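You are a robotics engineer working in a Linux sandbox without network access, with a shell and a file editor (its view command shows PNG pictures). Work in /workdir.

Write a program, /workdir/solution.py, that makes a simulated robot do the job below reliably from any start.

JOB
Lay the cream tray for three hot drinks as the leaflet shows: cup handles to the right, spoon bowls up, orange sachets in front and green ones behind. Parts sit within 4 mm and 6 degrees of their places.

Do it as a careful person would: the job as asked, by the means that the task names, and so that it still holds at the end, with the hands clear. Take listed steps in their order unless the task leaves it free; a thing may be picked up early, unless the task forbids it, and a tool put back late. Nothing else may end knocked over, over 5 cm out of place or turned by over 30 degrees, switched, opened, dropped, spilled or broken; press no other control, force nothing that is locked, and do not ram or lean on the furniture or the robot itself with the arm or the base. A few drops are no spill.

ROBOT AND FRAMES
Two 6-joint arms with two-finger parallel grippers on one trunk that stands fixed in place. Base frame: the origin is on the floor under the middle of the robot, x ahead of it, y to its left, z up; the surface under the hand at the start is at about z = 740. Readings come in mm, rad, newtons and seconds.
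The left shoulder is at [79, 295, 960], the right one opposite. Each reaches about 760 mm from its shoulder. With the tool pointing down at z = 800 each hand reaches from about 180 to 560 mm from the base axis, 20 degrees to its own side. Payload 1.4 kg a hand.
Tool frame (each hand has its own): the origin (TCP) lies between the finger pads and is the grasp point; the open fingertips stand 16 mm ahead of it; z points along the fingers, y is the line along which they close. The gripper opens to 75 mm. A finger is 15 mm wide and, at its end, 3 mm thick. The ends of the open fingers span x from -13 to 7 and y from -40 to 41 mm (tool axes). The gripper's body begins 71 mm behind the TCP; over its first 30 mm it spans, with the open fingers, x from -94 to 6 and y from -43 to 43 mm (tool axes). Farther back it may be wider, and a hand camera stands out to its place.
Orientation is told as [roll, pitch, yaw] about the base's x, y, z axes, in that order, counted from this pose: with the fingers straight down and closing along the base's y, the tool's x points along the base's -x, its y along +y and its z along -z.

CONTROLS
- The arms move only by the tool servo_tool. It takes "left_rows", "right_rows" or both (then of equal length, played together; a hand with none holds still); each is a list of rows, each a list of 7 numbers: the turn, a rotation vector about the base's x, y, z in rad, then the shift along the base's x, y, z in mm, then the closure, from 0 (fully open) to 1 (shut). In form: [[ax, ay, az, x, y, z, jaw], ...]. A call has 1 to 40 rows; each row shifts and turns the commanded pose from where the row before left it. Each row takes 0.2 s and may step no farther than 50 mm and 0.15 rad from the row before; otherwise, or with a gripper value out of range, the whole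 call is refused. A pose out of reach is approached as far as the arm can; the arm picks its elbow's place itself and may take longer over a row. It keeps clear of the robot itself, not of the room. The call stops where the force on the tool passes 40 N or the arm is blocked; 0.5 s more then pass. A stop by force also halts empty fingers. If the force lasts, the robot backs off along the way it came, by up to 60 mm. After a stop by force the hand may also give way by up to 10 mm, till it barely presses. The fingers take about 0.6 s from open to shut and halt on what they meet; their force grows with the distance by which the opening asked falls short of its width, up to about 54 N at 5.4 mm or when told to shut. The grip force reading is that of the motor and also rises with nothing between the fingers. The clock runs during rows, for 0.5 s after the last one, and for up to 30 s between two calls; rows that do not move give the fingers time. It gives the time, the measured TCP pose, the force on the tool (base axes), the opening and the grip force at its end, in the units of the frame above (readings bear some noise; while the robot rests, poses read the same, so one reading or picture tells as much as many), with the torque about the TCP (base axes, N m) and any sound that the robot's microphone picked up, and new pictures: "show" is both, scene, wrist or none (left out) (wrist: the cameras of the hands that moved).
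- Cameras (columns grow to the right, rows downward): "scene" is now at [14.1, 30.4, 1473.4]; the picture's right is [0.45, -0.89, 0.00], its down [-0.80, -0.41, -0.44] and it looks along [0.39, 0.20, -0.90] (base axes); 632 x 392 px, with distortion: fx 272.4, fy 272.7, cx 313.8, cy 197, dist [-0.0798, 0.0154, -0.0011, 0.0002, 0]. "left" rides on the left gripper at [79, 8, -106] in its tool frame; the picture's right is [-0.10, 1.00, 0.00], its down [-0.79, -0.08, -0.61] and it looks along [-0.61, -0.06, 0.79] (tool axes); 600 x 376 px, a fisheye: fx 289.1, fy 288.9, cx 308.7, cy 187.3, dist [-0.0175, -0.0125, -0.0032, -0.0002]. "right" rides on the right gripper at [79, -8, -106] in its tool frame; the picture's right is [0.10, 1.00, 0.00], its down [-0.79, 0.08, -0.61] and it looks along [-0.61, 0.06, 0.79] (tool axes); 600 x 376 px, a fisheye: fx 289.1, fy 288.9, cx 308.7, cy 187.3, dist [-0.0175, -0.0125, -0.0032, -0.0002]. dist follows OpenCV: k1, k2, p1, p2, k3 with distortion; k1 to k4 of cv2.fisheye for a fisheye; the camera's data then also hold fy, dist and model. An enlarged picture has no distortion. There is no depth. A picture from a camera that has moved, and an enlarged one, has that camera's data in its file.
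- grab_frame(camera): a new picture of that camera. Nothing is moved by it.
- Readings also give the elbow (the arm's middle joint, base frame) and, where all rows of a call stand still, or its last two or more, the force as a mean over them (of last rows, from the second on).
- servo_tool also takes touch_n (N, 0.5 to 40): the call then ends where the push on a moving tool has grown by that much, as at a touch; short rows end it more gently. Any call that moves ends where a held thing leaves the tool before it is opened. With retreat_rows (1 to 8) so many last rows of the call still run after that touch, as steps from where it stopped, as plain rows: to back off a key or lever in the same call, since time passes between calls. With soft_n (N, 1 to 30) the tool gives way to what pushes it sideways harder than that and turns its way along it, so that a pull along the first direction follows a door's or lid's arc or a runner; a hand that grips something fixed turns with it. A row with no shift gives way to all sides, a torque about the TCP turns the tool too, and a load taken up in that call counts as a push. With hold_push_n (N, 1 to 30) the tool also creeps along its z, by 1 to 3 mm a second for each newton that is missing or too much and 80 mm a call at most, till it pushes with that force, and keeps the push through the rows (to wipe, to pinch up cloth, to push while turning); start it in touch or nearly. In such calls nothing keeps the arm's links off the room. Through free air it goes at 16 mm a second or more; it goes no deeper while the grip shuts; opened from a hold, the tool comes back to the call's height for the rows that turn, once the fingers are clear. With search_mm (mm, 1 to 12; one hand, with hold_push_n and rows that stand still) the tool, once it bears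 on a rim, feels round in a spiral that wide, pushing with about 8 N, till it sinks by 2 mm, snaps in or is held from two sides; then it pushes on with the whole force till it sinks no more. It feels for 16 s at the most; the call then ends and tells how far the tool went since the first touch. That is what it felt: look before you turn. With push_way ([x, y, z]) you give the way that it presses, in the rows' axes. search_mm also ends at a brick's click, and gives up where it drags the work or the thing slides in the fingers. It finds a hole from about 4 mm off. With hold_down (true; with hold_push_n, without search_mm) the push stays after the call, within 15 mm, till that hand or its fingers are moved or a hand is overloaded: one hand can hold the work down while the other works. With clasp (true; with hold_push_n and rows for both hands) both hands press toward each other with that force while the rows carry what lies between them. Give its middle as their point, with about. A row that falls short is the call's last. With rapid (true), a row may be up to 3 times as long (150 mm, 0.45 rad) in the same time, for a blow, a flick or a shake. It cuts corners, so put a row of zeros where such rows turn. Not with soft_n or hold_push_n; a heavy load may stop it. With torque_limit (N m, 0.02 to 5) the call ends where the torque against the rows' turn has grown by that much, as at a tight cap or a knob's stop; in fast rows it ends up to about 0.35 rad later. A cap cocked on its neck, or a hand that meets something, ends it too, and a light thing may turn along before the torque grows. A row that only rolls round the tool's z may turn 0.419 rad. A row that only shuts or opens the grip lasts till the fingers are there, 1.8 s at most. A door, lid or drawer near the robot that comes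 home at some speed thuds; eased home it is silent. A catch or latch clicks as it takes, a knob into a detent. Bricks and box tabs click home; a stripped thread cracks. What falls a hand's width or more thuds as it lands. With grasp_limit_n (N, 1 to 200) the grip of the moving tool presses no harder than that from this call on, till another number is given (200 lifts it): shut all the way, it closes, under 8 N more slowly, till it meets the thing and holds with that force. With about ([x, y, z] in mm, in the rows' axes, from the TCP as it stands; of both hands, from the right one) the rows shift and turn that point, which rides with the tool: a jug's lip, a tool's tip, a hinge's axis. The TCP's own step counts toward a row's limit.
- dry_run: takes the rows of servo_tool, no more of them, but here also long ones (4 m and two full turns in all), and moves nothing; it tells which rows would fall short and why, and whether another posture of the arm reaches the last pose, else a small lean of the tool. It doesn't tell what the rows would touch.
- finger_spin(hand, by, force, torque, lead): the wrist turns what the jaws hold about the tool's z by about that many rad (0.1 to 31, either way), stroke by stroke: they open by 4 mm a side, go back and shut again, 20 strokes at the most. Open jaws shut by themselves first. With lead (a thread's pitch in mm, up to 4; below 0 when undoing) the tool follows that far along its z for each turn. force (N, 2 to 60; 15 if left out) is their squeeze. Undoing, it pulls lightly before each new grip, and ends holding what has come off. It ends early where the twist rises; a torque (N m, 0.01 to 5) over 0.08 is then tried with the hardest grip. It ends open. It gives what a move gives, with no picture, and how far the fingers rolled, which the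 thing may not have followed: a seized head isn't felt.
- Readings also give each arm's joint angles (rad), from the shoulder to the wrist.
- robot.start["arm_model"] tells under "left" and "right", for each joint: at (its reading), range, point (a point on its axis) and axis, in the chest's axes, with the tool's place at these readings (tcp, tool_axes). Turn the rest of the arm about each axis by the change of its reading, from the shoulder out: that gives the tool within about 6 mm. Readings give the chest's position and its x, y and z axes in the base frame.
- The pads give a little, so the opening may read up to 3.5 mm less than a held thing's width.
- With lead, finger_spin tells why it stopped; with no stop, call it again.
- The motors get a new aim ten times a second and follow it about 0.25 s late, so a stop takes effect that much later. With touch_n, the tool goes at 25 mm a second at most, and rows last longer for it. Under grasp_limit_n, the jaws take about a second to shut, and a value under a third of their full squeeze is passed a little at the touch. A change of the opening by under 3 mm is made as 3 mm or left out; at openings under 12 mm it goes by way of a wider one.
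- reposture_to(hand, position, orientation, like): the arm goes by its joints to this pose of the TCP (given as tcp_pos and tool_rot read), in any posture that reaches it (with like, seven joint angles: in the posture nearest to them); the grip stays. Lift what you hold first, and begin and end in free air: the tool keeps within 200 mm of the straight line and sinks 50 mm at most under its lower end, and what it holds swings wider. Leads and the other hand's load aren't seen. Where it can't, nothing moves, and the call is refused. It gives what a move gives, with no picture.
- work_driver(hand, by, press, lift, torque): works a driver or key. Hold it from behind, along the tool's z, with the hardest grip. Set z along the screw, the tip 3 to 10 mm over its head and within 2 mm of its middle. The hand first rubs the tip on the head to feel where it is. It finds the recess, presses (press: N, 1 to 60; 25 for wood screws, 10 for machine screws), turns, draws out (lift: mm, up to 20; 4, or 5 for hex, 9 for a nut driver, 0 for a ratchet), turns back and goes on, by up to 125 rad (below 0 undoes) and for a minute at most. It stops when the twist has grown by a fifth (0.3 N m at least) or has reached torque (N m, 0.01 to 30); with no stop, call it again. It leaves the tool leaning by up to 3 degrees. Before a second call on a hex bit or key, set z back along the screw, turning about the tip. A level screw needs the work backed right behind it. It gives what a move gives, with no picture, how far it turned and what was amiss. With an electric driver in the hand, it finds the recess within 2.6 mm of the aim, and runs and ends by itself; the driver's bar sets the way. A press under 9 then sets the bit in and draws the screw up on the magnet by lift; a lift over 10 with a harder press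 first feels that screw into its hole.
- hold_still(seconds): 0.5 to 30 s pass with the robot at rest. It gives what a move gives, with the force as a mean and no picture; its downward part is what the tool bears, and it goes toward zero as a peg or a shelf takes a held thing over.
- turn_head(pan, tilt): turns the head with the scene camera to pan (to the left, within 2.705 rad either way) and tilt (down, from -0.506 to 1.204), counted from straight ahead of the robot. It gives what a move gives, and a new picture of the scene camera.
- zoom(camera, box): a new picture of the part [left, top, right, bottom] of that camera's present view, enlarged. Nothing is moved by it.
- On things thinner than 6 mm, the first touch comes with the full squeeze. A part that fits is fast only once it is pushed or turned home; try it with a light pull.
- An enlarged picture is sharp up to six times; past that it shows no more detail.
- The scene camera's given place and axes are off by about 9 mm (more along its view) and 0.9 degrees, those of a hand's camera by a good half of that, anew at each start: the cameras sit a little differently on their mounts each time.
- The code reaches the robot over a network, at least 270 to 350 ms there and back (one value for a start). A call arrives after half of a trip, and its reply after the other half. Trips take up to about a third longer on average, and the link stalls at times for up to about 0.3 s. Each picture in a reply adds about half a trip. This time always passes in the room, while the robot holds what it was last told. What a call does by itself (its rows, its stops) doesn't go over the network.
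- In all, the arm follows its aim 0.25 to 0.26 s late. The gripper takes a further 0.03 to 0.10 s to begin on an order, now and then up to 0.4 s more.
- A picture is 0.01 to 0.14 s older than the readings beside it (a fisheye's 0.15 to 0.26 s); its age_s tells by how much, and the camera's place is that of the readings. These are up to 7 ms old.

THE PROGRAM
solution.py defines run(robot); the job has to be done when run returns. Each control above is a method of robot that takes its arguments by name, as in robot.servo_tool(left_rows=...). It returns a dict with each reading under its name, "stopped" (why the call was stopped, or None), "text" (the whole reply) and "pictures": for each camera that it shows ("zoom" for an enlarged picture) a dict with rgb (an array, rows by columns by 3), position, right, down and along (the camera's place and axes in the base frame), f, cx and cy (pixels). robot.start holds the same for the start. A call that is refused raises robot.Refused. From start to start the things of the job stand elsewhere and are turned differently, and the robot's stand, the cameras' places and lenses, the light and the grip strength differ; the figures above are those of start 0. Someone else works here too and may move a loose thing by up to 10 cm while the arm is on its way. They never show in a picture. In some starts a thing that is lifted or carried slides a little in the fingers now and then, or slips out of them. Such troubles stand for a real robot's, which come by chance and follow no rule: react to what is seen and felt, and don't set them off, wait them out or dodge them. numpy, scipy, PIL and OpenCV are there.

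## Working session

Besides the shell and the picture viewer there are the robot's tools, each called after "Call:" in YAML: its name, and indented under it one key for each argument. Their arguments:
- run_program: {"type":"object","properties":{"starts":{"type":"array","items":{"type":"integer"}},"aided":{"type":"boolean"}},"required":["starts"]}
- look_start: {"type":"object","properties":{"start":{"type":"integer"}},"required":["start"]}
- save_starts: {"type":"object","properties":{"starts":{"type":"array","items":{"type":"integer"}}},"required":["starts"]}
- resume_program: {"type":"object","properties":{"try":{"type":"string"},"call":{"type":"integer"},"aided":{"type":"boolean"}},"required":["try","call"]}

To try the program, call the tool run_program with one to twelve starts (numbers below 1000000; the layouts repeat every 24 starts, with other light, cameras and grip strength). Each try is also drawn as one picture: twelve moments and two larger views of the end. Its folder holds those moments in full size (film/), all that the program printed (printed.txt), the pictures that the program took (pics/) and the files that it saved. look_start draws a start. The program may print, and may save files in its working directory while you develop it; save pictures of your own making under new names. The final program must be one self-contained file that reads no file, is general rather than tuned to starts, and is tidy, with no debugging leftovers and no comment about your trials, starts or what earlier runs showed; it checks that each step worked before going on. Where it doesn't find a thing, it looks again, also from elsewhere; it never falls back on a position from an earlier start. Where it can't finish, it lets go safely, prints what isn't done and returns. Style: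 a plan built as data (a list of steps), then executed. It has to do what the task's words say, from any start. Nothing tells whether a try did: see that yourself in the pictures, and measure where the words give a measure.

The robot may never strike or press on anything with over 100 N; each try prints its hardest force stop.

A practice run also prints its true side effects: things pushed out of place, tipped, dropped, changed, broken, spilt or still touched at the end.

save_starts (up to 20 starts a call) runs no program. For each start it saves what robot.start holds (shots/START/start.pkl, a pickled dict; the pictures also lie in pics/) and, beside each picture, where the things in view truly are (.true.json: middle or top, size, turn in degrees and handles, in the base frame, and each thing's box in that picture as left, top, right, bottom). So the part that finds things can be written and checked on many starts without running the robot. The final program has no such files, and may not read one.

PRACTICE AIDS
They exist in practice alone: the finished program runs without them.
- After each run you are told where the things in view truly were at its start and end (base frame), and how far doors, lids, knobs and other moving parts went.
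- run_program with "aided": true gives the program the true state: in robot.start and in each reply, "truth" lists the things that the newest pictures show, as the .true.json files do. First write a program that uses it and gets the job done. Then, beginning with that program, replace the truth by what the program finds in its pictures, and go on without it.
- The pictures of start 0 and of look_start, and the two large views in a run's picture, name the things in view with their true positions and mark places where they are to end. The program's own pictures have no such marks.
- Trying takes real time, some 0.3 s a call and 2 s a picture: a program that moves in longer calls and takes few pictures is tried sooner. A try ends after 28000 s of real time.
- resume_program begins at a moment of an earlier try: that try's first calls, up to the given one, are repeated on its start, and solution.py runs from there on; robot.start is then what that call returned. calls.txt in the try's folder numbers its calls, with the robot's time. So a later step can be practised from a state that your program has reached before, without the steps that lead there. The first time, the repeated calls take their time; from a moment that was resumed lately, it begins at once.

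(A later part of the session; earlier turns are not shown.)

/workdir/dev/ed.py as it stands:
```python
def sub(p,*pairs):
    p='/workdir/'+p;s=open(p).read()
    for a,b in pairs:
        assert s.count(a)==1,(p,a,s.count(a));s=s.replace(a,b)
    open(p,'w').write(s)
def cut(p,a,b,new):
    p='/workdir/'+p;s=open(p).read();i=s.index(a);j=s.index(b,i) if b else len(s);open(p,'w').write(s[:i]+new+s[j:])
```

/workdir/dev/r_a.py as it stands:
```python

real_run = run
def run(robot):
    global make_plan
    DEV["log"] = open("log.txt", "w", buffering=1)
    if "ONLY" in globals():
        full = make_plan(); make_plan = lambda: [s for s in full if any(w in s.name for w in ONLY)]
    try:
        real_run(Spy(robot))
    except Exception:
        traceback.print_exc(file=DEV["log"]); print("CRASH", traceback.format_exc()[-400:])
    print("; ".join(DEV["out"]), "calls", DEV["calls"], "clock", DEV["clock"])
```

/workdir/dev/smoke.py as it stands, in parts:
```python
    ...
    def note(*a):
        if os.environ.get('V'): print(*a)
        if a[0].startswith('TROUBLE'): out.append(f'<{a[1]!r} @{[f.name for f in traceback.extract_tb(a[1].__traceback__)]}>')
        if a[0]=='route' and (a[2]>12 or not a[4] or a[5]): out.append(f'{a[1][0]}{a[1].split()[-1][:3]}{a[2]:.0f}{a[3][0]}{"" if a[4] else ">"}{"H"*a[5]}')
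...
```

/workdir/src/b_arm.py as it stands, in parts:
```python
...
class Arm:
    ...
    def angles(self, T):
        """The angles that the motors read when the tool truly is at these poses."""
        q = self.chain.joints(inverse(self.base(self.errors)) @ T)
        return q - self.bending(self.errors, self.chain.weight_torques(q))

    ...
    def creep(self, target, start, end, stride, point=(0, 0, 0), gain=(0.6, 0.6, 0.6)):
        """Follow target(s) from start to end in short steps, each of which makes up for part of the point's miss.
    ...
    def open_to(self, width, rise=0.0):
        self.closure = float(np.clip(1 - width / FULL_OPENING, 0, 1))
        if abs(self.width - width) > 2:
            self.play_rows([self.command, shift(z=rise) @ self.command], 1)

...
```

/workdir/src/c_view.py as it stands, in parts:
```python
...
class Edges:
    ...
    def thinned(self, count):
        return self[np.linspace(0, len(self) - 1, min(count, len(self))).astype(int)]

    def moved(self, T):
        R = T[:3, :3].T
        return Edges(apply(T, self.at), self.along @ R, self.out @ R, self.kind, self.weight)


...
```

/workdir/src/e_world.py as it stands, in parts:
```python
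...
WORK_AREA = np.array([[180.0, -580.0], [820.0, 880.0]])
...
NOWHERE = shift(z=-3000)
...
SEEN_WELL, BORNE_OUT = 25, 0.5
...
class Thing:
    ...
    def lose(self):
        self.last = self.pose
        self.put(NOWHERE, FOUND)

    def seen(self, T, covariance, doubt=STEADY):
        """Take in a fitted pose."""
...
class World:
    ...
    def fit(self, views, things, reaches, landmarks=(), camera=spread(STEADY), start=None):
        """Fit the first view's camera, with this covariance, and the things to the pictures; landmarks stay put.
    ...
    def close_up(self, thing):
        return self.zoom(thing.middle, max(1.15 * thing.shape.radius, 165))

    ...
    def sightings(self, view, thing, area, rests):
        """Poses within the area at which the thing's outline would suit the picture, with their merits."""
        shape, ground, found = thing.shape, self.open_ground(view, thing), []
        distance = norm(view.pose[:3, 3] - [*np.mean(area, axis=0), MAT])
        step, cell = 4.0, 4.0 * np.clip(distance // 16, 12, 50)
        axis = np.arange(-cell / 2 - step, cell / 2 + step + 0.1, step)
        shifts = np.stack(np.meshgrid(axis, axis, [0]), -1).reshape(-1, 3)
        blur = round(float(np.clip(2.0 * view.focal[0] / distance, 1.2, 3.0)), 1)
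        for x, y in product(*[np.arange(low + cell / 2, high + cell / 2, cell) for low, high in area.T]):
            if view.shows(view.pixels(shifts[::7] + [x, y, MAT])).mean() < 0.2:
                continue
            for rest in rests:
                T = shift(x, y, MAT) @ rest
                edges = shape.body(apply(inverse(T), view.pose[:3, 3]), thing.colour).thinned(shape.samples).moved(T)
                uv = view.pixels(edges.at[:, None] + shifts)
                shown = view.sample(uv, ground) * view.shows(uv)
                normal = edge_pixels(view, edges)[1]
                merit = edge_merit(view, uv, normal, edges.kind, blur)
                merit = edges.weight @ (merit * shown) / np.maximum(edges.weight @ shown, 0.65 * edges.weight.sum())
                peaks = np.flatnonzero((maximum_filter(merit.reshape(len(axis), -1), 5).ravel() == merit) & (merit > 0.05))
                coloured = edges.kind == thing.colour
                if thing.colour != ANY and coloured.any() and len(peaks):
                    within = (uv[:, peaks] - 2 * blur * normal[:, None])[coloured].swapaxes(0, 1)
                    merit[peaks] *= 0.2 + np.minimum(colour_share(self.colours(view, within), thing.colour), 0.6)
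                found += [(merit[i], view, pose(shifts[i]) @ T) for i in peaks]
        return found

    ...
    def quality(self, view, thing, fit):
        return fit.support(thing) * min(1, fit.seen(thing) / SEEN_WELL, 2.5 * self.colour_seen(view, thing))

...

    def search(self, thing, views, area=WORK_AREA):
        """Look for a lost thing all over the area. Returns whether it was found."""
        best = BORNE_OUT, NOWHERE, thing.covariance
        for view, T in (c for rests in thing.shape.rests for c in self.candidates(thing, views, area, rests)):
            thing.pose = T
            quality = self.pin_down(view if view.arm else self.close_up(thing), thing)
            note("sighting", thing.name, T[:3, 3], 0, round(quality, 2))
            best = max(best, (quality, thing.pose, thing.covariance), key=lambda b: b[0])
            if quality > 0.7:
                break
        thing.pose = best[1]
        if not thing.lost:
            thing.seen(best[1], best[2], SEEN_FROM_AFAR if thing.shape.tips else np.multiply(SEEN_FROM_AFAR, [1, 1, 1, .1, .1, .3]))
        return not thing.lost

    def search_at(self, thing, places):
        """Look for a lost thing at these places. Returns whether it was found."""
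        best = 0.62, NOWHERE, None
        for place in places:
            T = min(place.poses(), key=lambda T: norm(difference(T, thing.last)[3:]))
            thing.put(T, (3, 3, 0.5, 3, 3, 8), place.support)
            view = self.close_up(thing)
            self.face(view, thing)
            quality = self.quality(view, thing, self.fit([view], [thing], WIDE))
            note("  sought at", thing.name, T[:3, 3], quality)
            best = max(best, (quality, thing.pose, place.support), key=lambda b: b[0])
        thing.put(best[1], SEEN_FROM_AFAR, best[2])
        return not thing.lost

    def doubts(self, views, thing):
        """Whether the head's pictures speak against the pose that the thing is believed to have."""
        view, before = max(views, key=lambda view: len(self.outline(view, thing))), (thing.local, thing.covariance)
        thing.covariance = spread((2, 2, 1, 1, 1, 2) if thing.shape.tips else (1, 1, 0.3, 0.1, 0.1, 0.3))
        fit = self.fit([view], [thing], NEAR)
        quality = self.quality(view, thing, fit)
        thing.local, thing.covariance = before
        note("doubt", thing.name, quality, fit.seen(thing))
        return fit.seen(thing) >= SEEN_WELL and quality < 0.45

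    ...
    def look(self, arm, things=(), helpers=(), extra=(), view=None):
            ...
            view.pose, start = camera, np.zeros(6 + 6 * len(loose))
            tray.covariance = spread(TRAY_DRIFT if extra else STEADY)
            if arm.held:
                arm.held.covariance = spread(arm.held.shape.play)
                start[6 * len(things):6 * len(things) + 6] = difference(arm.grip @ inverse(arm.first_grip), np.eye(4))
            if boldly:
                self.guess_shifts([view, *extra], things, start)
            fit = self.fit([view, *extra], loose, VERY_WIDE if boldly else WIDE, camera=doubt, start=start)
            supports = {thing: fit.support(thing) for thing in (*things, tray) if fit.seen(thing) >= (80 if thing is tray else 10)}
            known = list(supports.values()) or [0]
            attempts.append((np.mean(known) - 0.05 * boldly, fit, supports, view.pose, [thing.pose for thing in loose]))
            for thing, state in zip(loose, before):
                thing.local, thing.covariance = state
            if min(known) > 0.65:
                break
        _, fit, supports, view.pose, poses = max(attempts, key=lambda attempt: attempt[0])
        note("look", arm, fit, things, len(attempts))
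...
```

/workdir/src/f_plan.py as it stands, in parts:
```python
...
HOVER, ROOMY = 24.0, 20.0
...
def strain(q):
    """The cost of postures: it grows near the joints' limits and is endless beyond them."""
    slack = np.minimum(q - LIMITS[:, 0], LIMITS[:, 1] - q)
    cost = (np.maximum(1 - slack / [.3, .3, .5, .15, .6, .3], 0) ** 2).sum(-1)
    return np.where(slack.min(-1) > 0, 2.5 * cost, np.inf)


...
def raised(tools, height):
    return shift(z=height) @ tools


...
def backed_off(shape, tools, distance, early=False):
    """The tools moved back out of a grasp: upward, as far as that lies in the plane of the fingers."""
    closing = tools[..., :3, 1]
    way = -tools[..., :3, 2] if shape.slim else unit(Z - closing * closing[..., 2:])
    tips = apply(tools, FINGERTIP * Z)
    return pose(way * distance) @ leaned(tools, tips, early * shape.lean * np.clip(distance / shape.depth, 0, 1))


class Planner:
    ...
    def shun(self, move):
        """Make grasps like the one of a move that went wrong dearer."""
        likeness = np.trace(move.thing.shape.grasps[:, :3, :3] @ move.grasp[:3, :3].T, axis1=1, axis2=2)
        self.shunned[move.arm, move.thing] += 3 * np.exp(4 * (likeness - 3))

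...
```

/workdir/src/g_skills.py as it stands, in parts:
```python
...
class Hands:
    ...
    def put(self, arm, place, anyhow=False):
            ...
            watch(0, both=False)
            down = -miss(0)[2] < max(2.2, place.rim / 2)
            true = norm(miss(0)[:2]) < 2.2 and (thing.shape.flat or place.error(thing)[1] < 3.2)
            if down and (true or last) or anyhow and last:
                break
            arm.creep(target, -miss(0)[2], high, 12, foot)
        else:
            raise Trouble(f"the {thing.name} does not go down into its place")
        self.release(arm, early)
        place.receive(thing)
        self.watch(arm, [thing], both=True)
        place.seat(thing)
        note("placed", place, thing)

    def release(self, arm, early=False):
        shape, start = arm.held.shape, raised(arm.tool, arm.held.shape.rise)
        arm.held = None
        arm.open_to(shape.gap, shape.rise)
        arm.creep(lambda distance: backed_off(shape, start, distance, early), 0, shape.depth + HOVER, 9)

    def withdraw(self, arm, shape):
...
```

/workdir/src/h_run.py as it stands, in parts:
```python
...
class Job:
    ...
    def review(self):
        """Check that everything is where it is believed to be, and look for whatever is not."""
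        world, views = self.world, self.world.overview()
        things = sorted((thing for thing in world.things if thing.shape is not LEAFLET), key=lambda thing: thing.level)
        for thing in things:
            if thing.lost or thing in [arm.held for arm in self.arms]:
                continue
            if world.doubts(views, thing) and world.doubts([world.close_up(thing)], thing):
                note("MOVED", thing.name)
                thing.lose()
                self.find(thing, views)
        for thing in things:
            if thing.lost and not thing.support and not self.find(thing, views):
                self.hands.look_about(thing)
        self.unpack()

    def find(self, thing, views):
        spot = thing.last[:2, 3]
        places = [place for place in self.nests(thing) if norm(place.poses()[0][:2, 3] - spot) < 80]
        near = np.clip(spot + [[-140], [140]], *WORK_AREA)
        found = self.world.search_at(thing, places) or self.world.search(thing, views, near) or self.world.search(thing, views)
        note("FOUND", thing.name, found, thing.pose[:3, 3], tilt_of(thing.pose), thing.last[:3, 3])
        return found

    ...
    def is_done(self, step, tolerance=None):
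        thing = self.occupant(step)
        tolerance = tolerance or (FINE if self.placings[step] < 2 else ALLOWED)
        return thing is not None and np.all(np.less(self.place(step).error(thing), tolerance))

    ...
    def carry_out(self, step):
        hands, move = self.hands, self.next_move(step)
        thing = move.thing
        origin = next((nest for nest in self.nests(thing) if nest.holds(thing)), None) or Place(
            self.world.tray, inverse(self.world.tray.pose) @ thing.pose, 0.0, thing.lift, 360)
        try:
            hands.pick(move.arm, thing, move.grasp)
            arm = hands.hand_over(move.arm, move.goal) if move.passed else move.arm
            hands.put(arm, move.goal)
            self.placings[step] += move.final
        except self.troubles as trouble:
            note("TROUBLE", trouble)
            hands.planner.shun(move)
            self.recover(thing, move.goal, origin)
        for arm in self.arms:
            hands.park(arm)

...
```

```bash
cd /workdir; awk '/===== green sachet [23]/{p=1} /^doubts/{p=0} p' runs/023_start47/log.txt | cut -c1-190; awk '/===== spoon 2.*1332/{p=1} /^doubts/{p=0} p' runs/023_start47/log.txt | cut -c1-230; awk '/===== yellow lid 1/{p=1} /^doubts/{p=0} p' runs/023_start47/log.txt | cut -c1-190
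```

```text
===== green sachet 2 call 292 clock 542.8 cpu 45
route green sachet 7.5 left True False
L044 c294 cam[-0.2 -0.2 -0.2 -0.0 0.0 -0.0] gsac 0.00/0 [-0.0 -0.0 -0.0 -0.0 -0.0 -0.0] bbox 0.99/80 [0.0 0.0 0.1 -0.0 0.0 -0.0] tray 0.00/0
L045 c296 cam[-0.0 -0.1 0.1 0.0 0.0 -0.0] gsac 0.00/0 [-0.0 -0.0 -0.0 -0.0 -0.0 -0.0] bbox 0.99/89 [0.2 0.1 -0.0 -0.0 0.0 -0.0] tray 0.00/0
  approach [ 0.6 -0.4 -0.5 -0.2 -0.2 -0.1]
L046 c304 cam[-0.0 0.0 -0.0 -0.0 0.0 -0.0] gsac 0.00/0 [0.0 0.0 0.0 0.0 0.0 0.0] bbox 0.90/113 [0.1 -0.2 -0.0 -0.0 -0.0 -0.1] tray 0.50/5
  at [-0.3 -0.0 -0.4 -0.2 -0.3 -0.1] [-1.6  0.3  0.0]
  width 5.5
L047! c312 cam[0.3 0.2 -0.4 0.0 -0.0 0.0] gsac 0.00/0 [0.0 0.0 0.0 0.0 0.0 0.0] tray 0.00/0
  put cost 5.15 [inf 5.2]
L048 c315 cam[-0.2 0.2 -0.0 0.0 0.0 0.0] gsac 0.85/66 [0.0 -0.0 0.2 -0.0 -1.9 -0.0] tray 0.97/667
  lower 92 [ 3.9  1.7  0.8  1.1 -0.9  0.2] [ 0.8  0.6 -0.8]
L049 c321 cam[-0.1 -0.4 0.1 -0.0 0.0 -0.0] gsac 0.88/58 [0.0 -0.0 0.2 -0.0 -1.3 0.0] tray 0.95/717
  lower 40.4 [-0.4  2.1 -0.5  1.6  0.5  0.5] [-1.0 -1.0  0.4]
  at rim [-0.9 -0.1  0.4  1.5  0.4  0.3]
L050 c339 cam[-0.3 -0.3 0.4 -0.0 0.0 -0.0] gsac 0.00/0 [0.0 0.0 0.0 0.0 0.0 0.0] tray 0.95/333
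  lower 0 [-0.7  0.5 -1.3  1.5  1.1  0.3] [-3.0 -0.6  3.1]
L051 c348 cam[-0.3 0.2 -0.3 -0.0 0.1 -0.0] gsac 0.96/52 [-0.6 0.6 -0.0 0.1 -2.9 -0.0] tray 0.95/752
placed green sachet 3.0/4.2 mine 96.5 57.0 45.5 -0.4 4.2 TRUE 96.0 57.0 46.0 0.0 5.0
===== green sachet 3 call 461 clock 857.7 cpu 60
route green sachet 9.4 left True False
L068 c463 cam[-0.3 -0.4 -0.1 -0.0 0.1 -0.1] gsac 0.00/0 [-0.0 -0.0 -0.0 -0.0 0.0 -0.0] tray 0.90/302
L069 c465 cam[0.1 -0.2 -0.1 0.0 0.0 -0.0] gsac 0.00/0 [-0.0 -0.0 -0.0 -0.0 0.0 -0.0] tray 0.90/295
  approach [ 0.2 -0.6  1.2 -0.4 -0.1  0.2]
L070 c473 cam[0.0 -0.1 -0.1 0.0 0.0 -0.0] gsac 0.00/0 [0.0 0.0 0.0 0.0 -0.0 0.0] tray 0.92/232
  at [-0.0 -0.0  1.4 -0.4  0.1  0.2] [ 0.0 -0.9 -0.6]
  width 5.5
L071 c484 cam[0.4 0.3 -0.2 0.0 -0.0 0.1] gsac 0.00/0 [0.0 0.0 0.0 0.0 0.0 0.0] tray 0.97/302
  put cost 3.39 [4.2 3.4]
L072 c487 cam[-0.1 0.3 0.1 0.0 0.1 -0.0] gsac 0.90/67 [0.3 -0.0 -0.9 -0.0 -0.2 -0.1] tray 0.97/639
  lower 92 [ 0.6  0.4 -3.9 -0.1  0.7 -0.1] [-3.0  0.7 -1.0]
L073 c493 cam[0.2 -0.3 -0.2 0.0 -0.0 0.0] gsac 0.94/50 [-0.0 -0.0 -0.5 -0.0 -0.5 -0.0] tray 0.97/647
  lower 40.4 [-0.7 -0.1 -0.5 -0.6  0.2 -0.2] [0.0 0.8 0.9]
  at rim [ 0.4 -0.1  0.3 -0.6  0.2 -0.2]
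L074 c503 cam[0.1 0.3 0.2 0.1 0.0 0.0] gsac 0.00/0 [0.0 0.0 0.0 0.0 0.0 0.0] tray 0.90/244
  lower 0 [-1.5 -0.9 -0.5 -0.6  1.3  0.1] [-3.7  0.0  2.8]
L075 c512 cam[-0.3 -0.2 -0.1 -0.0 0.0 0.0] gsac 1.00/30 [-0.5 -0.0 -0.0 -0.6 -3.4 0.4] tray 0.94/692
placed green sachet 2.5/4.6 mine 96.9 56.9 45.5 0.3 4.6 TRUE 96.0 56.0 46.0 0.0 5.0
===== spoon 2 call 722 clock 1332.9 cpu 87
route spoon 6.9 left True False
L108! c724 cam[0.4 -1.0 0.2 -0.1 -0.0 -0.0] sspo 0.82/28 [-0.1 0.0 -0.0 0.4 -0.6 -1.5] hhol 0.61/208 [-0.5 -0.2 -0.0 0.0 -0.0 0.9] tray 0.80/49
L109! c726 cam[-0.5 -0.4 -0.5 -0.0 0.0 -0.0] sspo 0.93/28 [-0.0 0.0 -0.0 0.2 -0.1 -0.8] hhol 0.64/202 [0.2 0.1 0.3 -0.0 0.0 0.2] tray 0.67/52
  approach [ 1.3  0.5  4.8  0.6 -0.6 -1.0]
L110! c734 cam[0.2 -0.1 0.1 -0.0 -0.0 0.0] sspo 0.86/28 [-0.0 -0.0 -0.0 0.1 -0.1 -1.2] hhol 0.63/208 [-0.1 -0.4 -0.1 0.0 0.0 -0.6] tray 0.78/58
  at [ 0.8  0.2  1.1  0.3  0.1 -2.8] [-1.0  0.4 -0.6]
  width 4.4
L111 c748 cam[-0.1 -0.1 0.1 -0.0 0.0 0.1] sspo 0.98/41 [0.1 -0.4 -0.3 0.0 -0.3 -0.2] tray 0.90/30
  put cost 4.32 [inf 4.3]
L112 c751 cam[-0.4 0.0 0.1 0.1 -0.0 0.0] hhol 0.70/409 [0.6 0.2 0.2 -0.0 0.0 -0.6] sspo 0.82/84 [0.7 -0.2 -0.9 -0.1 -0.2 -0.1] tray 0.91/519
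  lower 82.0 [ 0.3 -2.8 -2.6 -0.2  0.3 -1.9] [-3.0 -0.4 -0.9] mine 72.5 148.1 40.7 1.0 0.0 TRUE 73.0 148.0 40.0 0.0 0.0
L113 c757 cam[-0.1 -0.2 0.0 0.0 0.0 -0.0] sspo 0.87/70 [0.1 -0.1 -0.1 -0.3 -0.1 -0.1] tray 0.92/545
  lower 59.8 [-0.5  0.1  2.5  0.3 -0.0 -0.4] [ 2.0 -0.2  0.2] mine 72.7 148.1 40.8 0.4 0.0 TRUE 73.0 148.0 40.0 0.0 0.0
  at rim [ 0.3  0.4 -0.9  0.3 -0.1 -0.4]
L114 c768 cam[-0.3 -0.4 -0.1 -0.0 -0.0 0.0] sspo 0.88/25 [0.1 -0.2 -0.1 -0.1 -0.1 -0.7] tray 0.90/324
  lower 0 [ -0.6   1.0 -15.1   0.6   3.1  -0.0] [-3.7 -0.8 -0.8] mine 73.3 148.0 40.8 1.1 0.0 TRUE 74.0 148.0 40.0 0.0 0.0
L115 c777 cam[-0.0 -0.4 0.2 -0.1 -0.0 -0.0] sspo 0.82/56 [0.3 -0.1 0.0 0.1 -0.6 -1.2] tray 0.93/631
placed spoon 3.1/3.9 mine 89.3 147.7 68.7 -0.5 3.7 TRUE 90.0 148.0 69.0 1.0 5.0
===== yellow lid 1 call 1248 clock 2262.8 cpu 138
route yellow lid 0.9 left True False
L184 c1250 cam[0.1 0.6 -0.4 0.0 0.0 0.0] ylid 0.88/58 [-1.2 -0.9 3.4 -0.1 0.2 -0.0] tray 0.98/93
L185! c1252 cam[-0.2 0.2 -0.1 0.0 -0.0 -0.0] ylid 0.90/58 [0.3 -0.3 0.6 -0.0 -0.0 0.0] tray 0.34/92
TROUBLE Trouble('the tray is not where it should be') call 1252 carry_out:2238 pick:1954 approach:1929 watch:1916
```

```bash
cd /workdir/dev; cat > e.py <<'EOF'
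from ed import *
sub('src/e_world.py',('''.thinned(shape.samples).moved(T)
''','''.thinned(shape.samples).moved(T)
                if not len(edges):
                    continue
'''),
('''if fit.seen(thing) >= (80 if thing is tray else 10)}''','''if fit.seen(thing) >= (200 if thing is tray else 10)}'''),
('''    def search(self, thing, views, area=WORK_AREA):
        """Look for a lost thing all over the area. Returns whether it was found."""
        best = BORNE_OUT, NOWHERE, thing.covariance''','''    def search(self, thing, views, area=WORK_AREA, least=BORNE_OUT):
        """Look for a lost thing all over the area. Returns whether it was found with at least this quality."""
        best = least, NOWHERE, thing.covariance'''),
('''    def search_at(self, thing, places):
        """Look for a lost thing at these places. Returns whether it was found."""
        best = 0.62, NOWHERE, None''','''    def search_at(self, thing, places, least):
        """Look for a lost thing at these places. Returns whether it was found with at least this quality."""
        best = least, NOWHERE, None'''),
('''    def doubts(self, views, thing):
        """Whether the head's pictures speak against the pose that the thing is believed to have."""''','''    def agreement(self, views, thing):
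        """How well the head's pictures bear out the pose that the thing is believed to have; 1 if they do not show it."""'''),
('''        return fit.seen(thing) >= SEEN_WELL and quality < 0.45''','''        return quality if fit.seen(thing) >= SEEN_WELL else 1.0'''))
sub('src/h_run.py',('''            if world.doubts(views, thing) and world.doubts([world.close_up(thing)], thing):
                note("MOVED", thing.name)
                thing.lose()
                self.find(thing, views)
''','''            agreement = world.agreement(views, thing)
            if agreement < BORNE_OUT:
                agreement = world.agreement([world.close_up(thing)], thing)
            if agreement < BORNE_OUT:
                note("MOVED", thing.name, agreement)
                before = thing.local, thing.covariance, thing.support
                thing.lose()
                if not self.find(thing, views, max(BORNE_OUT, agreement + 0.2)) and agreement > 0.35:
                    thing.local, thing.covariance, thing.support = before
'''),
('''    def find(self, thing, views):
        spot = thing.last[:2, 3]''','''    def find(self, thing, views, least=BORNE_OUT):
        world, spot = self.world, thing.last[:2, 3]'''),
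('''        found = self.world.search_at(thing, places) or self.world.search(thing, views, near) or self.world.search(thing, views)
''','''        found = (world.search_at(thing, places, least + 0.08) or world.search(thing, views, near, least)
                 or world.search(thing, views, WORK_AREA, least))
'''),
('''            self.placings[step] += move.final
''','''            self.placings[step] += move.final
            if move.final and not self.is_done(step):
                hands.planner.shun(move)
'''))
sub('src/g_skills.py',('''        self.release(arm, early)
''','''        self.release(arm)
'''),
('''    def release(self, arm, early=False):
        shape, start = arm.held.shape, raised(arm.tool, arm.held.shape.rise)
        arm.held = None
        arm.open_to(shape.gap, shape.rise)
        arm.creep(lambda distance: backed_off(shape, start, distance, early), 0, shape.depth + HOVER, 9)
''','''    def release(self, arm):
        """Open the fingers and back them off: straight, if the arm reaches far enough for that."""
        shape, start = arm.held.shape, raised(arm.tool, arm.held.shape.rise)
        arm.held = None
        arm.open_to(shape.gap, shape.rise)
        straight = [distance for distance in shape.depth + np.arange(0, HOVER + 1, 4)
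                    if strain(arm.angles(backed_off(shape, start, distance))) < 4]
        arm.creep(lambda distance: backed_off(shape, start, distance, not straight), 0,
                  max(straight, default=shape.depth + HOVER), 9)
        note("  released", max(straight, default=0))
'''))
EOF
python3 e.py; cd ..; sed -i "s/        if os.environ.get('V'): print(\*a)/        if os.environ.get('V'): print(*a)\n        if a[0]=='  released' and a[1]<37: out.append(f'rel{a[1]:.0f}')/" dev/smoke.py; TRUE=1 W=sachet python3 dev/smoke.py 23 13 19 4; dev/build.sh r_a.py ''
```

```text
23 7 s 347 calls 2143 rows gsac19r> rel0 psac22l> osac23r> osac13l
13 9 s 384 calls 2294 rows psac16r> osac14l gsac15r> psac19r> osac18r>
19 6 s 347 calls 2166 rows gsac21r> rel0 rel0 psac20l> osac24l>
4 7 s 346 calls 2081 rows psac15l gsac16r> psac14r> osac19r>
```

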